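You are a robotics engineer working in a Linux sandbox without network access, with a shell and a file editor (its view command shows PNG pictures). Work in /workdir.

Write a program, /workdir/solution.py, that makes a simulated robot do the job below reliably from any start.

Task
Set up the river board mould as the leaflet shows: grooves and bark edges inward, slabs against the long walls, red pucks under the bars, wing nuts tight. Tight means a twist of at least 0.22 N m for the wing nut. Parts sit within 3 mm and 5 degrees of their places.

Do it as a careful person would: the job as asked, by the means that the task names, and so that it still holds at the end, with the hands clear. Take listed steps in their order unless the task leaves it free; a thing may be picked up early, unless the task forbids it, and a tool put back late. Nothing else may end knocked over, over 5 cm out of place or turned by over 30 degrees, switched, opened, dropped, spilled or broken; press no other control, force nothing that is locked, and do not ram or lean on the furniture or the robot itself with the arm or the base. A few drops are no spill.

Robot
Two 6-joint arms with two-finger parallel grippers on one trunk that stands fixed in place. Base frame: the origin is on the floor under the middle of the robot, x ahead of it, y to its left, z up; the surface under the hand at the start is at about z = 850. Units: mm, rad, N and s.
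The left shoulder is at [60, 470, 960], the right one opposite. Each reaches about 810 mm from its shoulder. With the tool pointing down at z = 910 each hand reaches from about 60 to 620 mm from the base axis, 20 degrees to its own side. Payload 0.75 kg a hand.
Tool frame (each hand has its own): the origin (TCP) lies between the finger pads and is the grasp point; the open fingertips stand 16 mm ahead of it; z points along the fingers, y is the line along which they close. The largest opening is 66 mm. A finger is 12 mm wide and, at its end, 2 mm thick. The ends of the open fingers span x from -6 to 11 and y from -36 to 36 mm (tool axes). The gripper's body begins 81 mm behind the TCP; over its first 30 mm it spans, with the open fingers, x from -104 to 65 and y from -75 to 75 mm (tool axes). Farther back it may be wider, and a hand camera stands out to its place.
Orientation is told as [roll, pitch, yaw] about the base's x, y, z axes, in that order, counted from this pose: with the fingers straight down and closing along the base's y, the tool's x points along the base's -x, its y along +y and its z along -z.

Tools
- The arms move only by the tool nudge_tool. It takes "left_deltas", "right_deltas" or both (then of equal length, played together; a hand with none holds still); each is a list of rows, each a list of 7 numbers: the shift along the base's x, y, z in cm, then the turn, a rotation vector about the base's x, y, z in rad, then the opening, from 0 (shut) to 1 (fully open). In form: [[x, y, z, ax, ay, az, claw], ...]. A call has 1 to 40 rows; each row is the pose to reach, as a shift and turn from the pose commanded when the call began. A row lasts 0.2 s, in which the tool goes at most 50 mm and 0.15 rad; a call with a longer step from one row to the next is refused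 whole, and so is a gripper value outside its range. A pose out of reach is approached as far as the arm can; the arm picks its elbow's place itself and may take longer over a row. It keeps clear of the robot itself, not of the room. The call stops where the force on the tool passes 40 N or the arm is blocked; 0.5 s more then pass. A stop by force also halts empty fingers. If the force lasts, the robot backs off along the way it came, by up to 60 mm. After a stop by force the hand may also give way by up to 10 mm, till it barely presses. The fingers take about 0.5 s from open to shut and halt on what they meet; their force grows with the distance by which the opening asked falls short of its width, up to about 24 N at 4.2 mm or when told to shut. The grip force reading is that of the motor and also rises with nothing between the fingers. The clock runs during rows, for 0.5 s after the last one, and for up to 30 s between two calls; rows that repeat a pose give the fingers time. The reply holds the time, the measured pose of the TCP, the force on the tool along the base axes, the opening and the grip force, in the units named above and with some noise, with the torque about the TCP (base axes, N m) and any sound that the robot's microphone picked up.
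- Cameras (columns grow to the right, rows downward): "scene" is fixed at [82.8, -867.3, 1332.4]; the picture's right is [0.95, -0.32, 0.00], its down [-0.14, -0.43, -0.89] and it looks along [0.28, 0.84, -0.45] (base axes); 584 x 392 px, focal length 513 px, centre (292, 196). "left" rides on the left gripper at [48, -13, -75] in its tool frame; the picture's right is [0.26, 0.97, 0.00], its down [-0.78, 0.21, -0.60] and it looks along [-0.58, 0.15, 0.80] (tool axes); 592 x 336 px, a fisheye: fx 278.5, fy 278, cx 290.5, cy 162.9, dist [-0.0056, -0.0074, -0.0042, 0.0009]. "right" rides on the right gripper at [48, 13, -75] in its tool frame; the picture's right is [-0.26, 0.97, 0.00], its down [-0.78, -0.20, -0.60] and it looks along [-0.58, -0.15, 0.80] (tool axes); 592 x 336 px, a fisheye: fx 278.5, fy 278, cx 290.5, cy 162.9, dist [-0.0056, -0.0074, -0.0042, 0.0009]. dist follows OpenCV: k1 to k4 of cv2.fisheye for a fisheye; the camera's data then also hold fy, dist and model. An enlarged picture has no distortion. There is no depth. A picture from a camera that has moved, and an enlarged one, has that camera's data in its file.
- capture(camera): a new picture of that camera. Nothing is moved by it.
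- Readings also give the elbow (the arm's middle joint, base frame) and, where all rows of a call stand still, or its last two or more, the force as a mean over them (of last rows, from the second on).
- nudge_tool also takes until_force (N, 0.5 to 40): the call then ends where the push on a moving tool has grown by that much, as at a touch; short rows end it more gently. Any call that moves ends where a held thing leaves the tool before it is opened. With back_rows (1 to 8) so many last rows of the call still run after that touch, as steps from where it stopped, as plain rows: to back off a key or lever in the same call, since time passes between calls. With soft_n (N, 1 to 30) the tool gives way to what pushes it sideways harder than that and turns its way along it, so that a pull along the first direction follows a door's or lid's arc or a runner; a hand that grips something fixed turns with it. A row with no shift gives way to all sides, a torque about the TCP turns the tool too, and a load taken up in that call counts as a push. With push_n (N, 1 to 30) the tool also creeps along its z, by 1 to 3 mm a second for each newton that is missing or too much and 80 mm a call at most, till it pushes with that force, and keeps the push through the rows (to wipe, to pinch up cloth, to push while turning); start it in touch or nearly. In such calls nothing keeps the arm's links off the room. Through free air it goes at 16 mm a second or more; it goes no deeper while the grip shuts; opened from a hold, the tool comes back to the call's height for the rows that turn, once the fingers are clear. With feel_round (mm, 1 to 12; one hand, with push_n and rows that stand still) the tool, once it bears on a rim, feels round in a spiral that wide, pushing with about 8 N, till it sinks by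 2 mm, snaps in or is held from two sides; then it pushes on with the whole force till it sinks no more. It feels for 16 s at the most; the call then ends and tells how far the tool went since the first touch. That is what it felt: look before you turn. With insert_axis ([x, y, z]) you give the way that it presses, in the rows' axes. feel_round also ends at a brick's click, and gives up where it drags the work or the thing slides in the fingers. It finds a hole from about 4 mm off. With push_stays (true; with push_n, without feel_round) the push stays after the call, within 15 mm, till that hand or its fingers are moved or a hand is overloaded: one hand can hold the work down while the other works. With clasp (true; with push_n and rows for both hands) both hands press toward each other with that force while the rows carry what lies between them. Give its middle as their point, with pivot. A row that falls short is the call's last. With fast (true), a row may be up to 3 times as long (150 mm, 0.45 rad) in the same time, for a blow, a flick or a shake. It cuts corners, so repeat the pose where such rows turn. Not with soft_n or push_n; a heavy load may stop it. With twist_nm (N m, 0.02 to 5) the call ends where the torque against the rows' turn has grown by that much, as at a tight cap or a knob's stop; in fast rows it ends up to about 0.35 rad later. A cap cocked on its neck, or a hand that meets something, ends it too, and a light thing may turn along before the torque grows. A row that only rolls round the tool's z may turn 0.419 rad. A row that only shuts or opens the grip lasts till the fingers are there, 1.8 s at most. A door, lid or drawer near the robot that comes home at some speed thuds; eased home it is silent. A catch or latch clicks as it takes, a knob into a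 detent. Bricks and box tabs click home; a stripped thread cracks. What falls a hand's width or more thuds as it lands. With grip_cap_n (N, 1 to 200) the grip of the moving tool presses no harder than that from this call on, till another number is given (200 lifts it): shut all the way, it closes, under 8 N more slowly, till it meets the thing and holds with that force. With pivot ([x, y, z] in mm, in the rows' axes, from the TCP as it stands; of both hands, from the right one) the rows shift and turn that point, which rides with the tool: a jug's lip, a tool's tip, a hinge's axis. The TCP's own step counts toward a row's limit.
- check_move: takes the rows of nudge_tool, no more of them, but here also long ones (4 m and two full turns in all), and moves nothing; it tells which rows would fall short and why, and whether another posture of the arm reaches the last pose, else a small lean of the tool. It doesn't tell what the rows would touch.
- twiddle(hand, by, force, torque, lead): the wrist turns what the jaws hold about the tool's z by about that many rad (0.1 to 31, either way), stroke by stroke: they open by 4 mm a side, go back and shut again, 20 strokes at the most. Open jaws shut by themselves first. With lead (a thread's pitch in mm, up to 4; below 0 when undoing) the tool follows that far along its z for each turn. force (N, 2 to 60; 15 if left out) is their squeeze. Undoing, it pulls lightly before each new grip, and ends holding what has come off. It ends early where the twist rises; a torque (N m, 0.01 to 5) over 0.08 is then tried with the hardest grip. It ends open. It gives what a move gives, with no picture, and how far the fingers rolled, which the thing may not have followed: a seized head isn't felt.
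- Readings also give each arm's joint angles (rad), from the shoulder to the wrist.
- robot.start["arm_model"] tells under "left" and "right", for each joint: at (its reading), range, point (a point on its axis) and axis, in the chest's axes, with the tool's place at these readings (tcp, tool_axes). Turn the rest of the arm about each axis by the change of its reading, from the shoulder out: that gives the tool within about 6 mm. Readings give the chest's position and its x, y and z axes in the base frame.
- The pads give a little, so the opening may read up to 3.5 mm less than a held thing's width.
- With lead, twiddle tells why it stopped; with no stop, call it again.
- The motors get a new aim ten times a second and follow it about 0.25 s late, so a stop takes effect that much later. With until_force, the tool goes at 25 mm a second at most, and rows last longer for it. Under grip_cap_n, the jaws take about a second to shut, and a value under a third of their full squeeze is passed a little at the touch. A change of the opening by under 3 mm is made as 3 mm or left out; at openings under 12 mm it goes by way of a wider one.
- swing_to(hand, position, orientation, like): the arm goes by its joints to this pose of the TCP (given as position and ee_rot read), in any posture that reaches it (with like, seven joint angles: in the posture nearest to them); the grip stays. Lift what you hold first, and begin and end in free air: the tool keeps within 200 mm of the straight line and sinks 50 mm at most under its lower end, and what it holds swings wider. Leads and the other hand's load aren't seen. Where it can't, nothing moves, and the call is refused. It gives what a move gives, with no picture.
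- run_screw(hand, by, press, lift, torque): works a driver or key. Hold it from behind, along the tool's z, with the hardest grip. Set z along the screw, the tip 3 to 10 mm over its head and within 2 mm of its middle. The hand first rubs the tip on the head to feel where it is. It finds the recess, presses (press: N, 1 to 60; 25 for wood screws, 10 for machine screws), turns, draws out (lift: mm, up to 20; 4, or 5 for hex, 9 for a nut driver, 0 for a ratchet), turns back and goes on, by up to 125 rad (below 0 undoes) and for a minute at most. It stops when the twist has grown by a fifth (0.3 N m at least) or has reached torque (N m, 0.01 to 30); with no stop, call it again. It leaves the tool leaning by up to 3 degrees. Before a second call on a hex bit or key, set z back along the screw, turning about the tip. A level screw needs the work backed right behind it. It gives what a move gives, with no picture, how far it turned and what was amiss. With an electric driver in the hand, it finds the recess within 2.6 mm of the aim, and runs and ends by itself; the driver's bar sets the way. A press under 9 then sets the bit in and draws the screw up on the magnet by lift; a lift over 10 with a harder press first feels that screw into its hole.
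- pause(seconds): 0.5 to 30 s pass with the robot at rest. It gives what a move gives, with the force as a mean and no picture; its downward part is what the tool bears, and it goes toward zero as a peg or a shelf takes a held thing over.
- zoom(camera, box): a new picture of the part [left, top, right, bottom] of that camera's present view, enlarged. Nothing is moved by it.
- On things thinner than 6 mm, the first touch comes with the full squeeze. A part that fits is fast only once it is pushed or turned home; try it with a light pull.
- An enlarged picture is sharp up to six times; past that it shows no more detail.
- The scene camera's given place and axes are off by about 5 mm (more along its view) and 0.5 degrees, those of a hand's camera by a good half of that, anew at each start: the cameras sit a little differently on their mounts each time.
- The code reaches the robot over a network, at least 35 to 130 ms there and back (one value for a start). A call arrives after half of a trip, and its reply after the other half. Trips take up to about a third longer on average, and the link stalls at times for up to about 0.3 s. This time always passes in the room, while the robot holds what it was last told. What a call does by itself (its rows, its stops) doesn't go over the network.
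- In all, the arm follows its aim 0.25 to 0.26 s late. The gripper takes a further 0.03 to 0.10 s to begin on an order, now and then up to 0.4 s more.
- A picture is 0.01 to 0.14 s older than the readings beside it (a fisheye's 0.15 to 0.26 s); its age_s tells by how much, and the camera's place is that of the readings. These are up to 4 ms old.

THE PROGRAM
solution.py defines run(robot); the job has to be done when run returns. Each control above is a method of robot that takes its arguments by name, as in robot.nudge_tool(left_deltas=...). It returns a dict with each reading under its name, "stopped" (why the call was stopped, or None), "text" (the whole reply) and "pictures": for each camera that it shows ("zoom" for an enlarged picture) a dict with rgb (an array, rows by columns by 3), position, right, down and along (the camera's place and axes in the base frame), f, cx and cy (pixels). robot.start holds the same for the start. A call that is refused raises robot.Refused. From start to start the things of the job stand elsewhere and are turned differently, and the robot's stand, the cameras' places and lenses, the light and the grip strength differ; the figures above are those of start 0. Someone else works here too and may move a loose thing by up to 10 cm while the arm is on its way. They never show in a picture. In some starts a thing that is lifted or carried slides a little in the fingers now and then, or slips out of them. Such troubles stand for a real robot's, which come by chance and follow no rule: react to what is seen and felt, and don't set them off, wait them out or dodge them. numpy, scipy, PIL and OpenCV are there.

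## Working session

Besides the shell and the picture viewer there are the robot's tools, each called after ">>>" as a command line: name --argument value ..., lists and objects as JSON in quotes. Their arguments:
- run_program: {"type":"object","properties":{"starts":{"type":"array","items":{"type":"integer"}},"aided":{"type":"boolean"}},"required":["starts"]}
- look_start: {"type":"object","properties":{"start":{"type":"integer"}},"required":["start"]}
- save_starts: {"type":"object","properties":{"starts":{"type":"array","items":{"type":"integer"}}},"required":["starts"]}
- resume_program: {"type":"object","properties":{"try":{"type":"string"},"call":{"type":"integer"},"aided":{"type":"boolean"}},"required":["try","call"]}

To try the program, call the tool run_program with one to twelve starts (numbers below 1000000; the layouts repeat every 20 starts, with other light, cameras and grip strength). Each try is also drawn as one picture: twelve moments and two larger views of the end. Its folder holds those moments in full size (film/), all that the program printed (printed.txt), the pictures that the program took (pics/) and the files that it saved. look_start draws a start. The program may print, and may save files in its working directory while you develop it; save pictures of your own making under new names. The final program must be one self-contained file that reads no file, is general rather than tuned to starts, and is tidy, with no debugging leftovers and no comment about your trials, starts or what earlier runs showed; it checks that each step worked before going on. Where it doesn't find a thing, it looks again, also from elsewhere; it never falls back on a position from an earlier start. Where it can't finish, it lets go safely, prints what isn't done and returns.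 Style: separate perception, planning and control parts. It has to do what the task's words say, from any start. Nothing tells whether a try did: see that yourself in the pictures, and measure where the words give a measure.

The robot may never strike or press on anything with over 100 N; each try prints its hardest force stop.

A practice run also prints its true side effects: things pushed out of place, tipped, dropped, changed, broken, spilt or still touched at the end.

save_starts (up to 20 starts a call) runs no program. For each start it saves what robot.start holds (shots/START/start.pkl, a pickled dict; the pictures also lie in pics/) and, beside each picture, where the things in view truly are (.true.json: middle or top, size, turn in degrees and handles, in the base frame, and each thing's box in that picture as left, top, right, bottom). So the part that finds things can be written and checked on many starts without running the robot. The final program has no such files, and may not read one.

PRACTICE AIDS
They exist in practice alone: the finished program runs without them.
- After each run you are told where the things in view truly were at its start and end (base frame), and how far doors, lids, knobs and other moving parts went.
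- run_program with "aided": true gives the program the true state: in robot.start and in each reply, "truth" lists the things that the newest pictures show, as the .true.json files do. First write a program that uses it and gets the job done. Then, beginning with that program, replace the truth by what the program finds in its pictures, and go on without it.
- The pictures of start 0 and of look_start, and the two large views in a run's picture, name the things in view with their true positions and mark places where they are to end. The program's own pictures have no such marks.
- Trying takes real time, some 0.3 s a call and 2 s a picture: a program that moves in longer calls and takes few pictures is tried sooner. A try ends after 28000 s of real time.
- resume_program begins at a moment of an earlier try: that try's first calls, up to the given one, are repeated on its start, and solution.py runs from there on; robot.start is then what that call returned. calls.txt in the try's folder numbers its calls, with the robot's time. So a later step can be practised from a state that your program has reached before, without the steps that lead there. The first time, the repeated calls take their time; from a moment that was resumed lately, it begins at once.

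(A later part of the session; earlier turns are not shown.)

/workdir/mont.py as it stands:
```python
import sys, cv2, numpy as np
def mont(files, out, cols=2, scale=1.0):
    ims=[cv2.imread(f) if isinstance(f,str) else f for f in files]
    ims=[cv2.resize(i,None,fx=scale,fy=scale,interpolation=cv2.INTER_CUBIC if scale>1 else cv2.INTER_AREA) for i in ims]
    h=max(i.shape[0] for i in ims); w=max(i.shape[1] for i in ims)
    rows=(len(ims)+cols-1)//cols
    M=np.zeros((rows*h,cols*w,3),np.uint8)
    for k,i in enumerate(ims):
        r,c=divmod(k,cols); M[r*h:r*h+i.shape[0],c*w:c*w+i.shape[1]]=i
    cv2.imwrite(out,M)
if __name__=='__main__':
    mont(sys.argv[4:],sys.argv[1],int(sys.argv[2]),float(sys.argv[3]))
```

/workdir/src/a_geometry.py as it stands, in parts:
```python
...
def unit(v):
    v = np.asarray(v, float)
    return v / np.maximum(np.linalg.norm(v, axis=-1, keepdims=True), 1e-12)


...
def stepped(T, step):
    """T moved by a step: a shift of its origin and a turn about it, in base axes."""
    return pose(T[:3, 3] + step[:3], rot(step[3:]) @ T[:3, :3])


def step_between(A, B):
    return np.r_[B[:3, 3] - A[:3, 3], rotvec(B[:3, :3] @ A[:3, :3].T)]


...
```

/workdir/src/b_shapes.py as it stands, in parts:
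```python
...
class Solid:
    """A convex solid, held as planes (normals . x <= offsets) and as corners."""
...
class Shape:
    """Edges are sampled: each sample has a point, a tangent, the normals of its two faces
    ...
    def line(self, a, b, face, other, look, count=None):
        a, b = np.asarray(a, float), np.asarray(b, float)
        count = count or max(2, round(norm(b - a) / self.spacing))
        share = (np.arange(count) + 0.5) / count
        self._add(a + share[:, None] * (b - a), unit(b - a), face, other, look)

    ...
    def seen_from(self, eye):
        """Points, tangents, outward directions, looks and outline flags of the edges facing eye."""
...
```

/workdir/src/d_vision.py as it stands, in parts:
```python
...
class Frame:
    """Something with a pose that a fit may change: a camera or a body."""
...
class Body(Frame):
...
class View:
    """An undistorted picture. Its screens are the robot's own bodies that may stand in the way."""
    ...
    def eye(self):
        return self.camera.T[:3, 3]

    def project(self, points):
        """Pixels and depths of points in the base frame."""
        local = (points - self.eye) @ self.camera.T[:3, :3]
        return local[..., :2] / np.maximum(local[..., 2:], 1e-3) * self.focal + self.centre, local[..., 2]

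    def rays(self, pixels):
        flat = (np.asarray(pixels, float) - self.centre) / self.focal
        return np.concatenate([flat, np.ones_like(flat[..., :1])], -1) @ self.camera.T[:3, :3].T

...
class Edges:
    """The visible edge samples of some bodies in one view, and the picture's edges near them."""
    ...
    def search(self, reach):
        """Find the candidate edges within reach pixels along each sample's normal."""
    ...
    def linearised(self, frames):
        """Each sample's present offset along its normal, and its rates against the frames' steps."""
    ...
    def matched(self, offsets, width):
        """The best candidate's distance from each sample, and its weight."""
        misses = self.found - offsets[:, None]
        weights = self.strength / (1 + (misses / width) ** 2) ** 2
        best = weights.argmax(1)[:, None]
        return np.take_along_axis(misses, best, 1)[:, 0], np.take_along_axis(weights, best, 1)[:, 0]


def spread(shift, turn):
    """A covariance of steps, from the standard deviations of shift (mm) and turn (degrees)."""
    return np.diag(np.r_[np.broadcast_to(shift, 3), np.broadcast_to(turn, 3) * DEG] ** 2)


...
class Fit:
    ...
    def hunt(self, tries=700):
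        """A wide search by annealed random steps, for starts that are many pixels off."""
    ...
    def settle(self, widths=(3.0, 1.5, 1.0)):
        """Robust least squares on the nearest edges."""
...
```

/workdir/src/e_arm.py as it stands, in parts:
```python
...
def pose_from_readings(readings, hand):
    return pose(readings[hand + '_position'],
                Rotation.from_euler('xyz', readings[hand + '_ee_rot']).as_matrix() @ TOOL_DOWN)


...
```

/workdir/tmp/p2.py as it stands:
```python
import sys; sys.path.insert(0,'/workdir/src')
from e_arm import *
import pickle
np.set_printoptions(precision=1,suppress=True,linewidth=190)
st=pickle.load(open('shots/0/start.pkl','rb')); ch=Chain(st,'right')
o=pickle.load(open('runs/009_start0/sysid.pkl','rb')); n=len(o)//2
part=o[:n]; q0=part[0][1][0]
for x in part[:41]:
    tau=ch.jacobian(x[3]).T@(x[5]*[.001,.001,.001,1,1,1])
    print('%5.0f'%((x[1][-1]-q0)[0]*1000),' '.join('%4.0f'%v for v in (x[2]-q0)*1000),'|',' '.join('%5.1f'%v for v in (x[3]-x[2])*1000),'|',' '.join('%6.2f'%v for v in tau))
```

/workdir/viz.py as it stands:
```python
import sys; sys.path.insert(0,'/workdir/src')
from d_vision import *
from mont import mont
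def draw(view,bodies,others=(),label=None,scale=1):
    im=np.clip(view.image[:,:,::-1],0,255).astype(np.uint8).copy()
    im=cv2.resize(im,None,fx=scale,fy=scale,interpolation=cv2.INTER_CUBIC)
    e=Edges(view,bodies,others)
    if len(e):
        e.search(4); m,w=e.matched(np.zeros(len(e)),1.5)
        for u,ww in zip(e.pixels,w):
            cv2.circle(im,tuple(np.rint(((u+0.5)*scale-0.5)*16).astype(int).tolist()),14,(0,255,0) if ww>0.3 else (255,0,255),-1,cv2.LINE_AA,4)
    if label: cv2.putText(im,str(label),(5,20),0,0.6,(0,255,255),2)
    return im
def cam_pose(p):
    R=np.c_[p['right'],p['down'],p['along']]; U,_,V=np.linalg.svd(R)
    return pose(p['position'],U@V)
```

View /workdir/tmp/a.png

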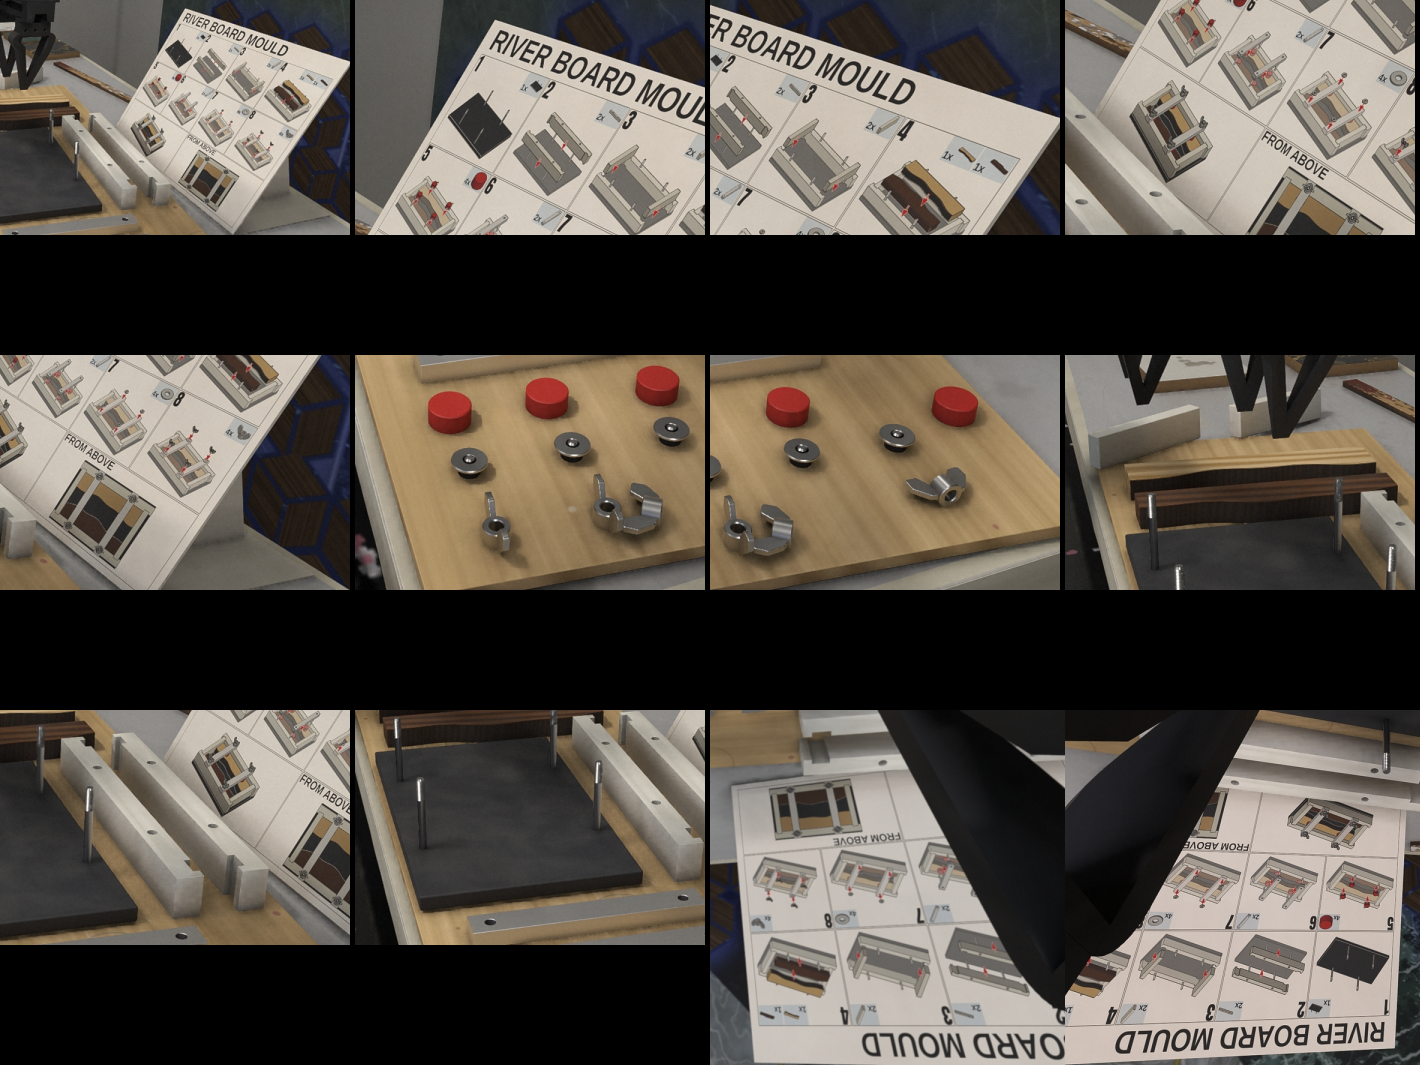

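View /workdir/tmp/b.png

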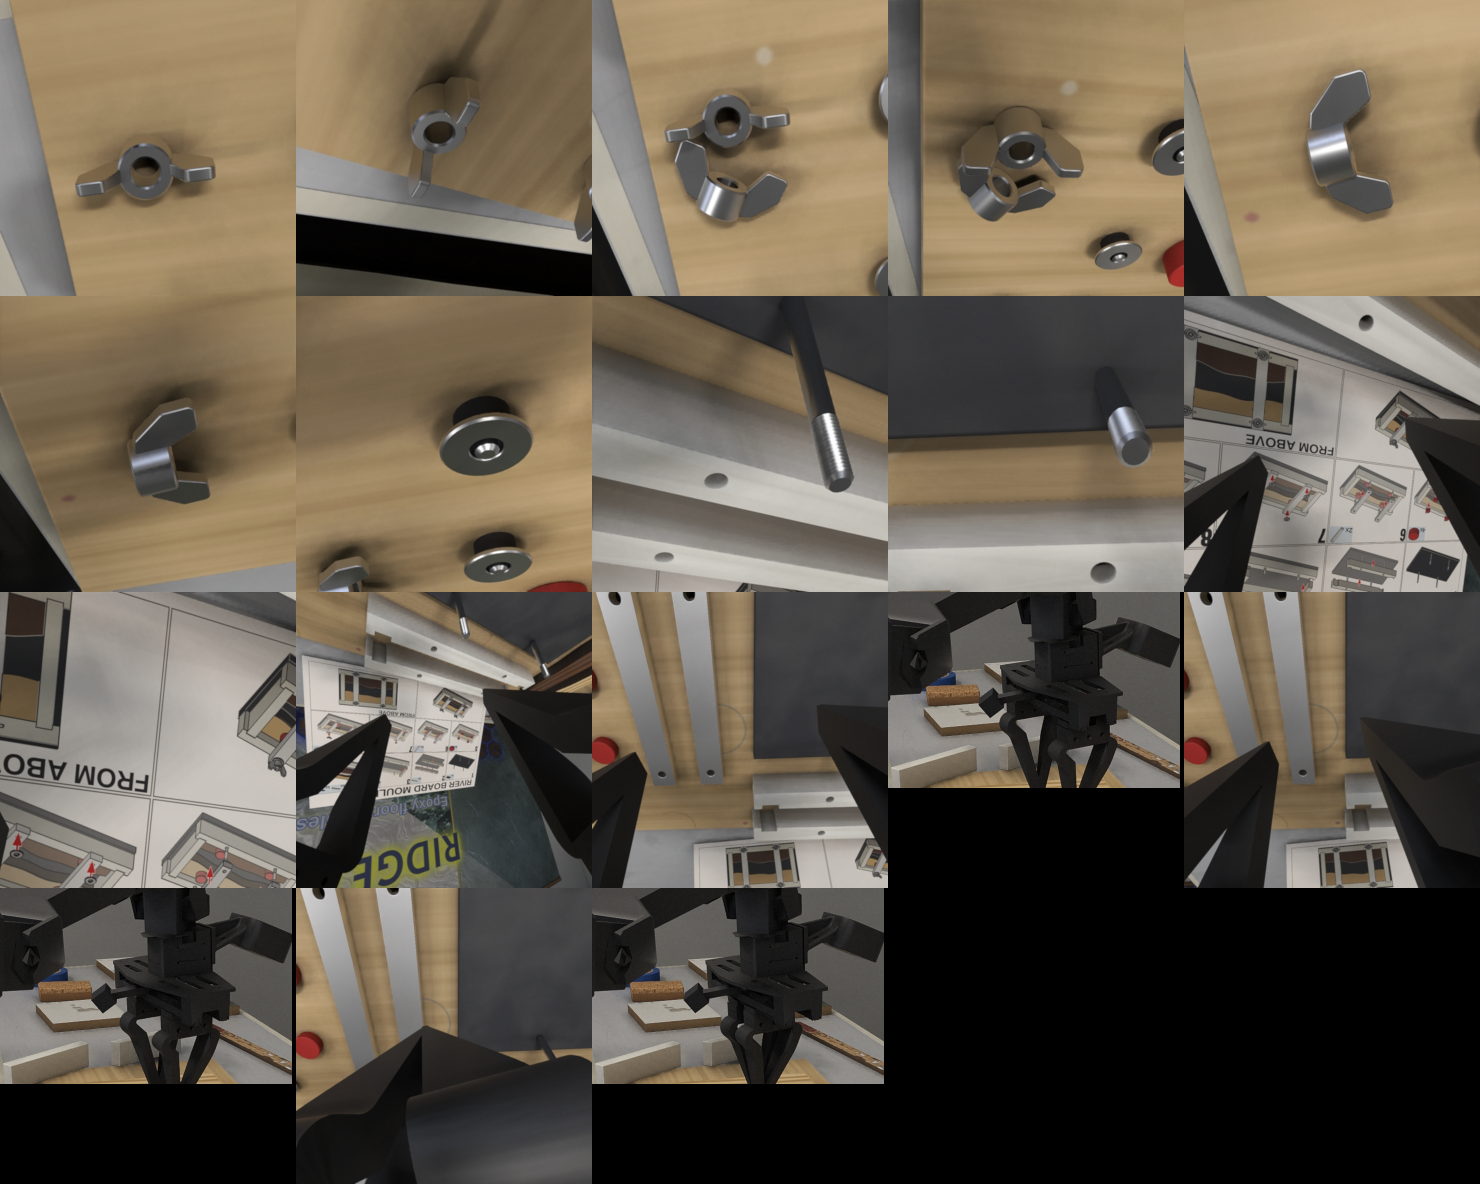

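```bash
cd /workdir; python3 tmp/p2.py; python3 - <<'E'
import pickle,numpy as np
st=pickle.load(open('/workdir/shots/0/start.pkl','rb'))
print([k for k in st]); print(st['arm_model']['right'])
st,log=pickle.load(open('/workdir/runs/006_start0/log.pkl','rb'))
print(log[0][2]['text'])
E
```

```text
    0    0  -17   22    6    2   -3 |   0.2  -0.6   1.1  -1.4  -0.9  -0.8 |   0.30   1.08   2.67   0.26   1.93  -0.00
    3    0  -14   22    9    1   -3 |   0.1   1.1  -1.7   0.4   1.2   1.5 |   0.02  -0.42   0.57  -0.08   0.83  -0.03
    6    0  -12   22   11   -3   -3 |  -0.1  -0.3   1.6  -0.9  -1.5   0.6 |  -0.19  -0.84  -0.60  -0.15  -0.09  -0.01
    9    3   -5   24   16    1    1 |  -1.5  -0.6   0.1   0.1   1.1  -2.0 |   0.25  -0.07   0.90   0.11   0.72  -0.01
   12    7   -2   26   16    4    4 |  -1.3   2.6  -3.2  -0.3   2.9  -2.3 |   0.19   0.13   0.88   0.13   0.60  -0.02
   15   10   -0   29   18    4    7 |   0.0   0.2   0.7  -1.1   0.4   1.3 |  -0.36  -1.14  -0.73  -0.19  -0.03  -0.02
   18   12    2   31   25   13    9 |   0.2  -0.0  -1.1  -1.9  -0.3   0.7 |  -0.39  -0.60   0.17  -0.19   0.38  -0.01
   21   17    2   36   25   13   14 |   0.0   0.3  -1.1  -1.5   0.1   0.9 |   0.17  -0.93  -1.05   0.06  -0.48  -0.00
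   24   21    2   43   25   13   20 |  -1.0   2.0  -1.7   0.5   1.4  -1.9 |   0.10  -1.20  -1.05  -0.04  -0.26  -0.01
   27   22   11   45   32   15   20 |  -0.6  -1.4   0.9  -1.2  -2.3  -0.5 |   0.22  -0.17   0.47   0.10   0.38  -0.01
   30   24   12   45   37   18   21 |  -0.8   0.9  -1.2  -1.7   1.4   1.7 |  -0.36  -0.60  -0.23  -0.18   0.00   0.04
   27   24   16   45   33   22   23 |  -0.1  -0.4   0.7   1.3  -1.8  -1.2 |  -0.64   0.64   2.13  -0.12   1.50   0.03
   24   24   16   43   32   16   23 |  -0.4   0.4   1.0  -0.2  -0.4  -1.2 |   0.08  -0.34  -0.23   0.06   0.07   0.01
   21   24   16   43   28   16   21 |  -0.6   0.6  -0.1  -0.5   0.9  -0.8 |   0.05   0.69   1.66   0.17   1.25   0.02
   18   19   16   41   28   13   16 |  -1.0  -0.1   1.9  -1.2  -1.1   0.9 |   0.17   0.90   1.47   0.14   0.92   0.00
   15   14   16   38   28   13   11 |  -1.5   1.2  -2.9  -1.3   1.9   0.0 |   0.18   0.87   1.47   0.14   0.96   0.02
   12   12   16   27   19   11   11 |   0.1   1.0  -1.7   1.0   1.5  -0.2 |  -0.12   1.10   1.91   0.08   1.09   0.04
    9   10   16   20   19   11    7 |  -0.9  -1.5   2.4   0.2  -0.9   0.6 |   0.17   0.85   1.16   0.15   0.67  -0.00
    6    8   16   20   11    8    6 |   1.0  -1.0   1.1  -0.6  -2.3   0.8 |  -0.06   0.03  -0.18   0.02  -0.05  -0.01
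    3    1   16   20   11    2   -1 |   1.1  -0.1  -0.9  -0.5   1.2   0.9 |   0.33   0.82   0.54   0.13   0.09  -0.01
    0    1   14   19    7    2   -1 |   0.2   0.2   1.3  -1.0  -0.3  -0.3 |  -0.09   2.00   1.82   0.13   0.61   0.03
   -3   -2   14   13    7    2   -5 |  -0.4   0.0   1.5   0.4  -1.0  -0.6 |   0.30   1.30   1.43   0.26   0.71   0.03
   -6   -6   14    8    6    1   -8 |   0.2  -0.4   0.7  -0.0  -1.1  -1.3 |   0.30   1.30   1.25   0.27   0.56   0.02
   -9   -6   14    8   -1   -8   -8 |  -0.2   0.3  -0.9  -1.3   0.8  -0.3 |   0.22   0.58   0.12   0.13  -0.09   0.02
  -12  -11   12    3   -1  -10  -13 |  -0.7   1.1   0.2  -0.1   0.1  -1.4 |   0.15   1.39   0.87   0.19   0.12   0.01
  -15  -12   12   -1   -8  -13  -17 |  -1.8   0.3   0.4  -1.0  -0.3   1.3 |   0.08   1.34   0.58   0.03  -0.06  -0.01
  -18  -18   11   -2   -8  -17  -20 |   0.5  -1.5   0.8  -1.4  -1.0   0.5 |   0.34   1.83   1.19   0.22   0.10   0.01
  -21  -21    4   -6  -10  -24  -24 |  -0.3   0.7  -1.3  -1.3   1.8  -0.1 |  -0.19   0.50  -0.98  -0.05  -1.05   0.02
  -24  -23    2   -6  -17  -24  -27 |  -0.9   0.2  -0.4   1.4   0.1  -1.0 |  -0.02   1.18   0.15   0.06  -0.32   0.00
  -27  -25   -2   -8  -21  -31  -27 |   0.5  -1.3   2.2  -1.2  -1.6  -0.9 |   0.28   0.80  -0.32   0.13  -0.57   0.01
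  -30  -30   -3  -18  -21  -27  -36 |  -1.2  -0.2  -0.3   1.0  -1.3  -0.3 |   0.57   0.60  -0.40   0.20  -0.61   0.01
  -27  -30   -5  -15  -21  -36  -36 |  -0.8  -0.0   1.8   0.0  -0.9   0.6 |   0.20   0.06  -1.62  -0.05  -1.51  -0.02
  -24  -30   -5  -15  -17  -34  -36 |  -0.6   0.1   1.4   0.2  -1.5   0.1 |  -0.22   0.37  -0.91  -0.16  -1.09  -0.01
  -21  -28   -5   -9  -15  -34  -33 |  -1.0  -0.4   1.8  -1.5  -1.7  -0.8 |  -0.07  -0.30  -1.27  -0.14  -1.11  -0.02
  -18  -23   -5   -4  -15  -32  -29 |  -1.1   0.2  -1.1  -0.5  -0.1   0.1 |  -0.38  -0.58  -2.16  -0.29  -1.70  -0.02
  -15  -21   -5    1   -8  -31  -26 |  -0.8  -1.7   4.0   0.7  -2.6  -2.1 |   0.71  -1.70  -2.75   0.06  -1.61  -0.02
  -12  -18   -5    8   -7  -31  -22 |  -0.2  -0.5   0.6  -0.3   0.7  -1.0 |  -0.10  -0.21  -0.75  -0.17  -0.65  -0.06
   -9  -16   -5    8   -3  -15  -20 |   0.2   0.4  -1.1   1.0   1.1  -1.7 |  -0.03   1.21   2.08   0.05   1.16  -0.00
   -6   -9   -5    8   -3  -15  -13 |  -0.9  -0.4   0.2   0.2  -1.3  -0.8 |   0.18  -0.47  -1.50   0.00  -0.96   0.01
   -3   -9   -5   17    2  -15  -12 |  -0.5   1.9  -3.5  -0.4   2.5  -1.3 |   0.11  -0.60  -1.54  -0.12  -0.99  -0.04
    0   -6   -5   17    6  -12  -10 |  -0.5  -0.7   1.8  -0.5  -1.0   0.2 |  -0.43   0.22   0.21  -0.21  -0.03  -0.03
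['stopped', 'text', 'clock', 'left_position', 'left_ee_rot', 'left_force', 'left_moment', 'left_width', 'left_finger_force', 'left_joint angles', 'left_elbow', 'right_position', 'right_ee_rot', 'right_force', 'right_moment', 'right_width', 'right_finger_force', 'right_joint angles', 'right_elbow', 'chest position', 'chest axes', 'pictures', 'arm_model']
{'at': [0.869, 0.10891, 0.0, 1.21929, 0.0, 1.82352, 0.8676], 'range': [[-3.05433, 3.05433], [-1.81514, 1.22173], [0.0, 0.0], [0.03491, 3.10669], [-3.05433, 3.05433], [-1.8326, 2.19911], [-3.05433, 3.05433]], 'point': [[60.0, -470.0, -48.1], [60.0, -470.0, 0.0], [60.0, -470.0, 0.0], [119.3, -399.9, 291.8], [244.6, -251.6, 339.8], [307.3, -177.5, 363.8], [306.6, -178.3, 259.1]], 'axis': [[0.0, 0.0, 1.0], [-0.7637, 0.6456, 0.0], [0.0, 0.0, 0.0], [-0.7637, 0.6456, 0.0], [0.6267, 0.7413, 0.2403], [-0.7637, 0.6456, 0.0001], [-0.0066, -0.0077, -0.9999]], 'slides': [False, False, False, False, False, False, False], 'tcp': [306.0, -179.0, 164.1], 'tool_axes': [[-1.0, -0.0006, 0.0058], [-0.0006, 1.0, -0.0077], [-0.0058, -0.0077, -1.0]]}
clock: 2.6
left_position: [334.3, 417.0, 1082.3]
left_ee_rot: [-0.005, 0.016, -0.001]
left_force: [4.8, -1.9, 2.0]
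left_moment: [0.0, -0.07, 0.02]
left_width: 66.1
left_finger_force: 0.1
left_joint angles: [0.185, -0.251, 0.0, 1.766, 0.009, 1.642, 0.183]
left_elbow: [43.2, 473.1, 1264.9]
right_position: [306.0, -178.9, 1124.0]
right_ee_rot: [-0.007, 0.005, 0.002]
right_force: [0.5, -0.9, -1.0]
right_moment: [0.02, 0.03, 0.04]
right_width: 66.1
right_finger_force: 0.1
right_joint angles: [0.869, 0.108, 0.0, 1.218, 0.0, 1.824, 0.867]
right_elbow: [119.2, -399.9, 1252.2]
left joints allow a turn about the tool's z of: [3.142, -2.793]
chest position: [-0.1, 0.2, 960.0]
chest axes: [[1.0, 0.0, 0.0], [0.0, 1.0, 0.0], [0.0, 0.0, 1.0]]
```

```bash
cd /workdir; python3 - <<'E'
import pickle,numpy as np,cv2
from mont import mont
st,log=pickle.load(open('runs/006_start0/log.pkl','rb'))
z=[];last=None
for l in log:
    if 'left_position' in l[2]: last=l[2]
    if l[0]=='zoom': z.append((l[1],l[2]['pictures']['zoom'],last))
for i,(k,p,r) in enumerate(z[:24]): print(i,k,round(p['f']),round(p['cx']),round(p['cy']),r['left_width'],r['right_width'])
ims=[(np.clip((p['rgb'][:,:,::-1]/255.)**0.55*255,0,255)).astype(np.uint8) for k,p,r in z[4:14]]
mont(ims,'tmp/a.png',4,0.65)
ims=[(np.clip((p['rgb'][:,:,::-1]/255.)**0.6*255,0,255)).astype(np.uint8) for k,p,r in z[:4]]
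mont(ims,'tmp/b.png',2,1.3)
E
```

```text
0 {'camera': 'scene', 'box': [243.2494986880195, 92.3005073780262, 535.2346963624162, 288.2637272937287]} 1027 98 207 66.1 66.1
1 {'camera': 'scene', 'box': [320.8982846356763, 179.2007384920359, 451.3164038193805, 266.72967754150187]} 2299 -129 75 66.1 66.1
2 {'camera': 'scene', 'box': [243.2494986880195, 92.3005073780262, 535.2346963624162, 288.2637272937287]} 1027 98 207 66.1 66.1
3 {'camera': 'scene', 'box': [320.8982846356763, 179.2007384920359, 451.3164038193805, 266.72967754150187]} 2299 -129 75 66.1 66.1
4 {'camera': 'right', 'box': [60, 0, 532, 336]} 199 281 286 66.1 66.1
5 {'camera': 'right', 'box': [170, 0, 422, 250]} 525 280 396 66.1 66.1
6 {'camera': 'right', 'box': [60, 0, 532, 336]} 199 281 286 66.1 50.2
7 {'camera': 'right', 'box': [170, 0, 422, 250]} 525 280 396 66.1 50.2
8 {'camera': 'right', 'box': [60, 0, 532, 336]} 199 281 286 66.1 33.1
9 {'camera': 'right', 'box': [170, 0, 422, 250]} 525 280 396 66.1 33.1
10 {'camera': 'right', 'box': [60, 0, 532, 336]} 199 281 286 66.1 17.1
11 {'camera': 'right', 'box': [170, 0, 422, 250]} 525 280 396 66.1 17.1
12 {'camera': 'right', 'box': [60, 0, 532, 336]} 199 281 286 66.1 0.0
13 {'camera': 'right', 'box': [170, 0, 422, 250]} 525 280 396 66.1 0.0
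14 {'camera': 'left', 'box': [60, 0, 532, 336]} 199 281 286 66.1 66.1
15 {'camera': 'left', 'box': [170, 0, 422, 250]} 525 280 396 66.1 66.1
16 {'camera': 'left', 'box': [60, 0, 532, 336]} 199 281 286 50.2 66.1
17 {'camera': 'left', 'box': [170, 0, 422, 250]} 525 280 396 50.2 66.1
18 {'camera': 'left', 'box': [60, 0, 532, 336]} 199 281 286 33.1 66.1
19 {'camera': 'left', 'box': [170, 0, 422, 250]} 525 280 396 33.1 66.1
20 {'camera': 'left', 'box': [60, 0, 532, 336]} 199 281 286 17.1 66.1
21 {'camera': 'left', 'box': [170, 0, 422, 250]} 525 280 396 17.1 66.1
22 {'camera': 'left', 'box': [60, 0, 532, 336]} 199 281 286 0.0 66.1
23 {'camera': 'left', 'box': [170, 0, 422, 250]} 525 280 396 0.0 66.1
```

View /workdir/tmp/a.png

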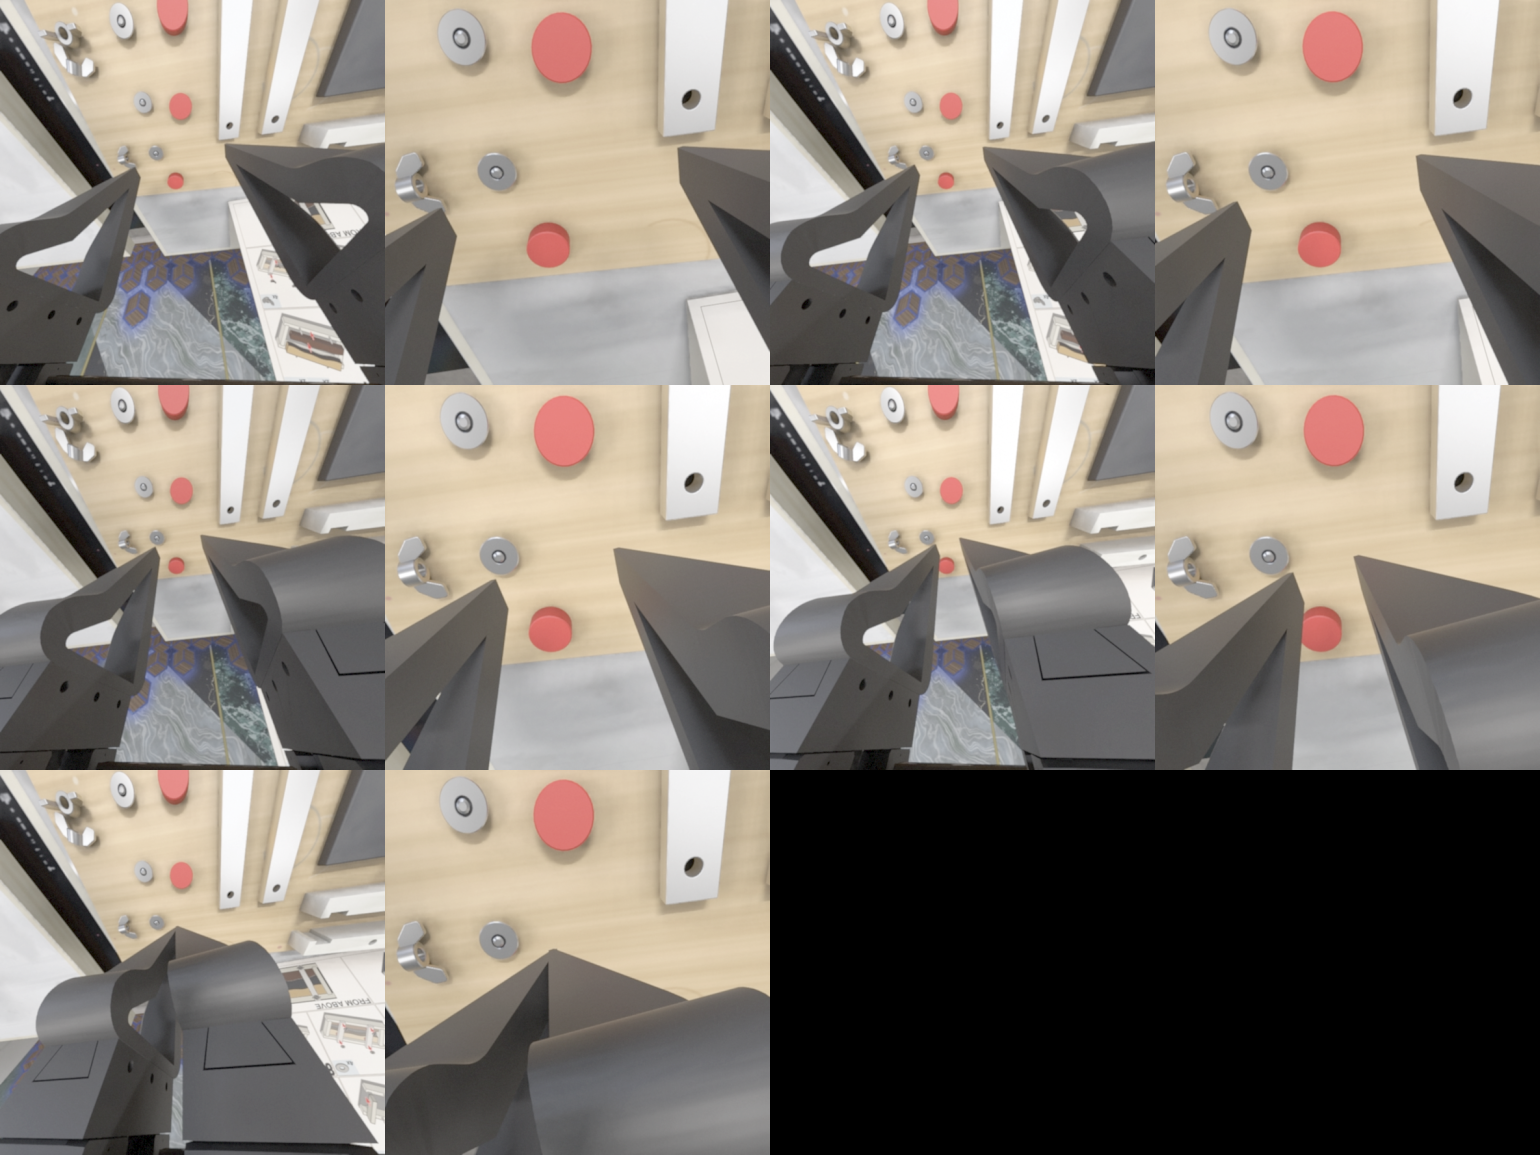

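View /workdir/tmp/b.png

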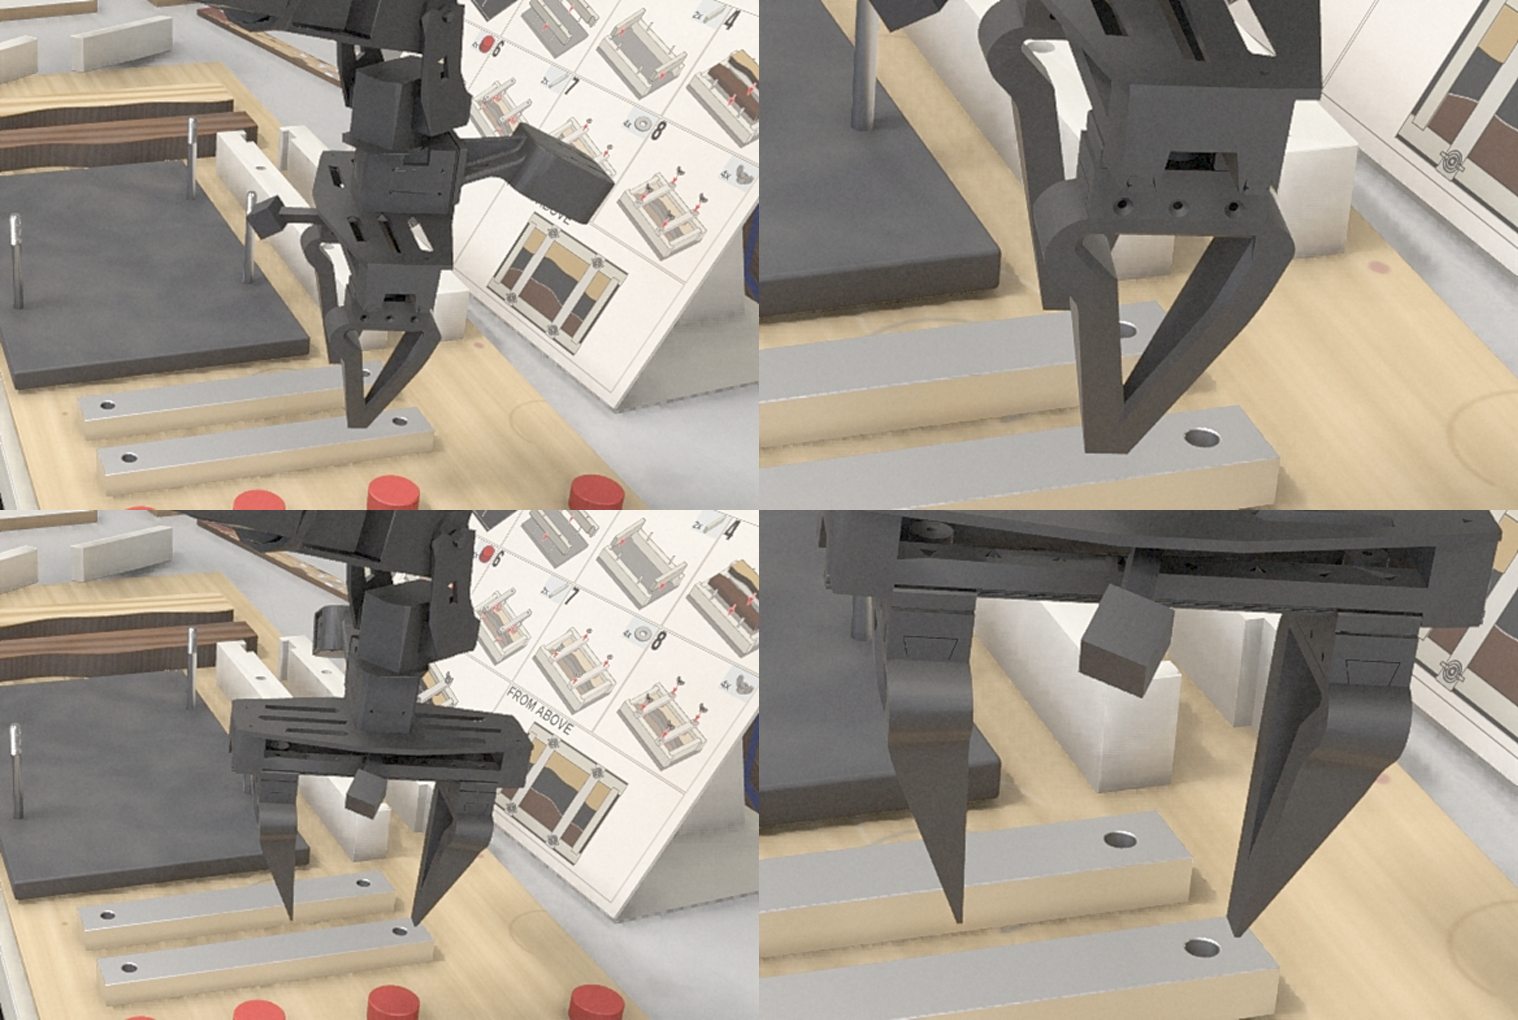

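```bash
cd /workdir; cat > tmp/g1.py <<'E'
import sys; sys.path.insert(0,'/workdir')
from viz import *
from e_arm import *
import pickle
np.set_printoptions(precision=2,suppress=True,linewidth=160)
st,log=pickle.load(open('runs/006_start0/log.pkl','rb'))
z=[];last=None
for l in log:
    if 'left_position' in l[2]: last=l[2]
    if l[0]=='zoom': z.append((l[1],l[2]['pictures']['zoom'],last))
M={h:inv(pose_from_readings(st,h))@cam_pose(st['pictures'][h]) for h in ('left','right')}
def ony(i,u,y):
    v=View(z[i][1],Frame(M[z[i][0]['camera']])); r=v.rays(u); return v.eye+r*(y-v.eye[1])/r[1]
if __name__=='__main__':
    for i,u,y in [(5,(89,320),-33),(5,(111,363),-33),(5,(451,228),33),(5,(454,282),33),(11,(212,289),-8.5),(11,(229,334),-8.5),
        (4,(207,257),-33),(4,(214,272),-33),(4,(165,470),-33),(4,(160,460),-33),(4,(118,318),-33),(4,(85,330),-33),(4,(25,355),-33),(4,(25,420),-33),(4,(120,570),-33)]:
        print(i,u,ony(i,u,y))
    Ms={h:[] for h in M}
    for s in range(20):
        st=pickle.load(open(f'shots/{s}/start.pkl','rb'))
        for h in M: Ms[h].append(step_between(M[h],inv(pose_from_readings(st,h))@cam_pose(st['pictures'][h]))*[1,1,1,57,57,57])
    for h in M: print(h,M[h][:3,3],np.mean(Ms[h],0),np.std(Ms[h],0))
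    mont([pickle.load(open(f'shots/{s}/start.pkl','rb'))['pictures']['right']['rgb'][:,:,::-1] for s in range(20)],'tmp/a.png',4,0.62)
E
python3 tmp/g1.py
```

```text
5 (89, 320) [ 13.3  -33.     8.55]
5 (111, 363) [  4.11 -33.     8.16]
5 (451, 228) [ 9.57 33.   18.61]
5 (454, 282) [-1.45 33.   19.24]
11 (212, 289) [15.4  -8.5   3.75]
11 (229, 334) [ 6.59 -8.5   4.04]
4 (207, 257) [ 13.65 -33.     7.2 ]
4 (214, 272) [  5.73 -33.     6.2 ]
4 (165, 470) [ -8.8  -33.   -62.72]
4 (160, 460) [ -5.71 -33.   -61.45]
4 (118, 318) [ 25.4  -33.   -42.84]
4 (85, 330) [ 28.63 -33.   -49.08]
4 (25, 355) [ 32.2  -33.   -56.98]
4 (25, 420) [ 25.48 -33.   -63.43]
4 (120, 570) [ -6.05 -33.   -76.87]
left [ 47.97 -12.75 -74.79] [ 0.21 -0.09  0.1  -0.05 -0.08  0.04] [0.55 0.44 0.14 0.05 0.06 0.06]
right [ 48.07  11.68 -74.94] [ 0.15  1.17  0.11 -0.12 -0.15  0.09] [0.71 0.74 0.14 0.07 0.06 0.06]
```

View /workdir/tmp/a.png

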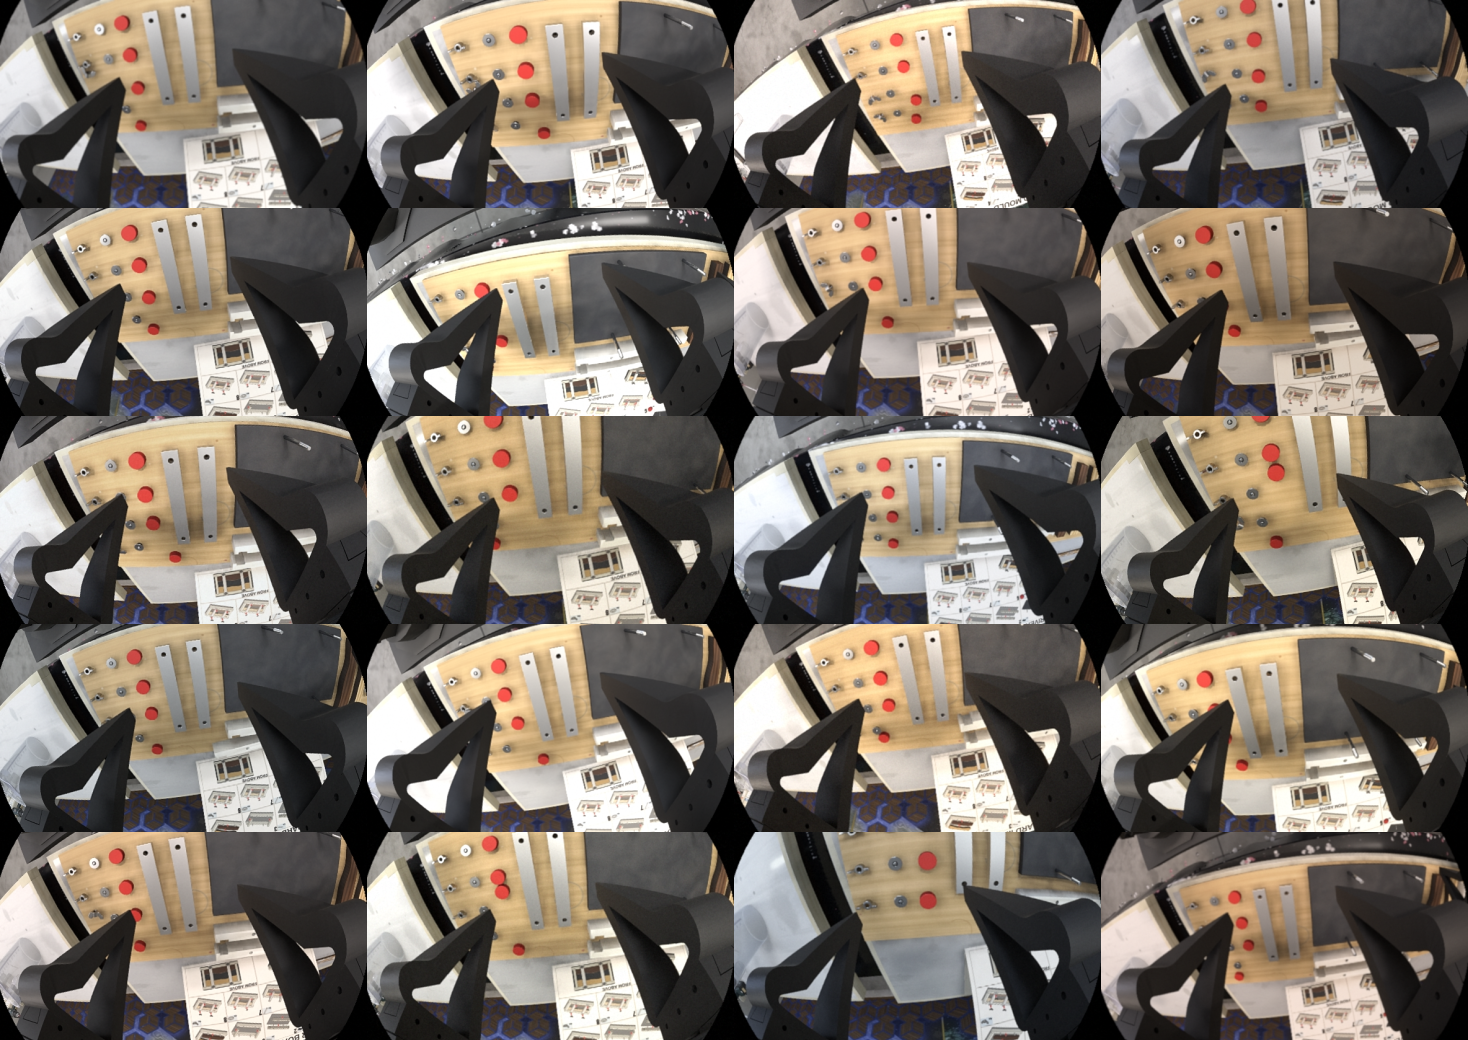

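```bash
cd /workdir; cat > tmp/g2.py <<'E'
import sys; sys.path.insert(0,'/workdir'); sys.path.insert(0,'/workdir/tmp')
from g1 import *
from ba import *
def fingers(p,w):
    s=Shape(1.5); L=45.
    for sg in (-1,1):
        def P(x,u,z): return np.array([x,sg*(w/2+u),z])
        A,B=P(p['xa'],p['g'],p['z']),P(p['xb'],p['g'],p['z']); A2,B2=P(p['xa']+p['ea'],p['g2'],p['z']-L),P(p['xb']-p['eb'],p['g2'],p['z']-L)
        Ao,Bo=P(p['xa'],p['g']+p['t'],p['z']),P(p['xb'],p['g']+p['t'],p['z']); A3,B3=P(p['xa']+p['ea'],p['o'],p['z']-L),P(p['xb']-p['eb'],p['o'],p['z']-L)
        inner=-sg*EY; na=unit([L,0,p['ea']]); nb=unit([-L,0,p['eb']]); no=unit([0,sg*L,p['o']-p['t']])
        s.line(A,B,inner,EZ,DARK,8); s.line(B,B2,inner,nb,DARK,30); s.line(Ao,A3,na,no,DARK,30); s.line(A,A2,na,inner,DARK,30); s.line(A,Ao,na,EZ,DARK,2)
        s.solids.append(Solid([A,B,A2,B2,Ao,Bo,A3,B3]))
        s.solids.append(Solid([P(x,u,z) for x,z in ((17,-38),(24,-48),(24,-58),(-40,-45),(-40,-58),(17,-66)) for u in (-0.5,22)]))
    return s
def pinhole(pic,f=330,size=592):
    K=np.array([[pic['f'],0,pic['cx']-0.5],[0,pic['fy'],pic['cy']-0.5],[0,0,1]]); N=np.array([[f,0,size/2-0.5],[0,f,200-0.5],[0,0,1]])
    m=cv2.fisheye.initUndistortRectifyMap(K,np.array(pic['dist']),np.eye(3),N,(size,400),cv2.CV_32FC1)
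    return dict(rgb=cv2.remap(pic['rgb'],*m,cv2.INTER_CUBIC),f=f,cx=size/2,cy=200)
if __name__=='__main__':
    p=dict(xa=10.,xb=-1.5,z=16.,g=0.,g2=0.,t=1.5,ea=5.,eb=25.,o=17.)
    cams={h:Frame(M[h]) for h in M}; views=[];bodies=[];makers={}
    # every view gets its own finger body: separate the worlds by handing each view its own body list
    items=[]
    for i in range(4,24):
        h=z[i][0]['camera']; w=z[i][2][h+'_width']
        if w>10: items.append((View(z[i][1],cams[h]),w))
    for s in range(20):
        st=pickle.load(open(f'shots/{s}/start.pkl','rb'))
        for h in M: items.append((View(pinhole(st['pictures'][h]),Frame(inv(pose_from_readings(st,h))@cam_pose(st['pictures'][h]))),66.1))
    frames=list({id(v.camera):v.camera for v,w in items}.values()); prior=[f.T.copy() for f in frames]
    for f in frames:
        v,w=[x for x in items if x[0].camera is f][0]
        Fit([v],[Body('f',fingers(p,w),np.eye(4))],{f:spread(2.5,0.4)}).hunt().settle()
    names=list(p); n=6*len(frames); p0=dict(p)
    K=np.zeros((n+len(names),)*2)
    for i,f in enumerate(frames): K[6*i:6*i+6,6*i:6*i+6]=np.linalg.inv(spread(2,0.3))
    K[n:,n:]=np.eye(len(names))/25
    for width in (6,5,4,3,2,2,1.5,1,1):
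        E=[]
        for v,w in items:
            b=Body('f',fingers(p,w),np.eye(4)); e=Edges(v,[b],(),4.0); e.search(max(4,2.5*width)); off,J=e.linearised(frames); Js=np.zeros((len(e),len(names)))
            for k,nm in enumerate(names):
                q=fingers({**p,nm:p[nm]+0.01},w).seen_from(v.eye)[:,:3]; d,j=cKDTree(q).query(e.local)
                Js[:,k]=np.where(d<0.05,((v.project(q[j])[0]-e.pixels)*e.normals).sum(1)/0.01,0)
            E.append((e,np.c_[J,Js]))
        x=np.zeros(len(K)); s0=np.r_[np.concatenate([step_between(T,f.T) for T,f in zip(prior,frames)]),[p[k]-p0[k] for k in names]]
        for it in range(6):
            H=K.copy(); g=-K@(s0+x); tot=cnt=0
            for e,J in E:
                m,w=e.matched(J@x,width); tot+=w.sum();cnt+=len(w); w=w/(2*width)**2
                H+=J.T@(J*w[:,None]); g+=J.T@(w*m)
            x+=np.linalg.solve(H,g)
        for i,f in enumerate(frames): f.T=stepped(f.T,x[6*i:6*i+6])
        for k,dx in zip(names,x[n:]): p[k]+=dx
        print(width,round(tot/cnt,3),' '.join(f'{k}={v:.2f}' for k,v in p.items()))
    print('sd',np.sqrt(np.diag(np.linalg.inv(H)))[n:])
    d=np.array([step_between(T,f.T)*[1,1,1,57,57,57] for T,f in zip(prior,frames)]); print(d[:4]); print(d.mean(0),d.std(0))
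    mont([draw(v,[Body('f',fingers(p,w),np.eye(4))]) for v,w in [items[i] for i in (0,1,5,7,9,15)]],'tmp/a.png',3,0.85)
E
python3 tmp/g2.py
```

```text
6 0.246 xa=9.45 xb=2.06 z=17.54 g=0.76 g2=-0.29 t=-0.05 ea=6.02 eb=19.94 o=9.63
5 0.302 xa=9.87 xb=-0.55 z=16.08 g=-0.03 g2=1.86 t=0.03 ea=7.25 eb=13.94 o=6.49
4 0.416 xa=9.60 xb=-0.73 z=15.55 g=-0.24 g2=4.26 t=0.05 ea=7.81 eb=16.52 o=5.42
3 0.432 xa=9.36 xb=-0.87 z=15.62 g=-0.18 g2=4.62 t=0.05 ea=8.24 eb=16.89 o=4.95
2 0.42 xa=9.27 xb=-0.92 z=15.82 g=-0.15 g2=4.55 t=0.06 ea=8.39 eb=16.64 o=4.86
2 0.422 xa=9.28 xb=-0.92 z=15.84 g=-0.15 g2=4.55 t=0.05 ea=8.38 eb=16.64 o=4.86
1.5 0.41 xa=9.21 xb=-0.96 z=15.97 g=-0.13 g2=4.50 t=0.05 ea=8.44 eb=16.46 o=4.84
1 0.391 xa=9.18 xb=-0.98 z=16.04 g=-0.11 g2=4.43 t=0.04 ea=8.45 eb=16.28 o=4.90
1 0.394 xa=9.20 xb=-0.96 z=16.00 g=-0.12 g2=4.38 t=0.03 ea=8.42 eb=16.22 o=4.93
sd [0.34 0.34 0.4  0.08 0.11 0.14 0.15 0.32 0.15]
[[-3.04  1.74  4.57 -0.12 -0.18  0.05]
 [-0.02  2.01  0.62  0.08 -0.02 -0.06]
 [-0.09  1.86  0.5   0.01 -0.02 -0.14]
 [-2.27  1.19  0.27  0.03 -0.05 -0.15]]
[ 0.    0.25 -0.   -0.01  0.   -0.  ] [1.98 1.57 1.96 0.1  0.07 0.08]
```

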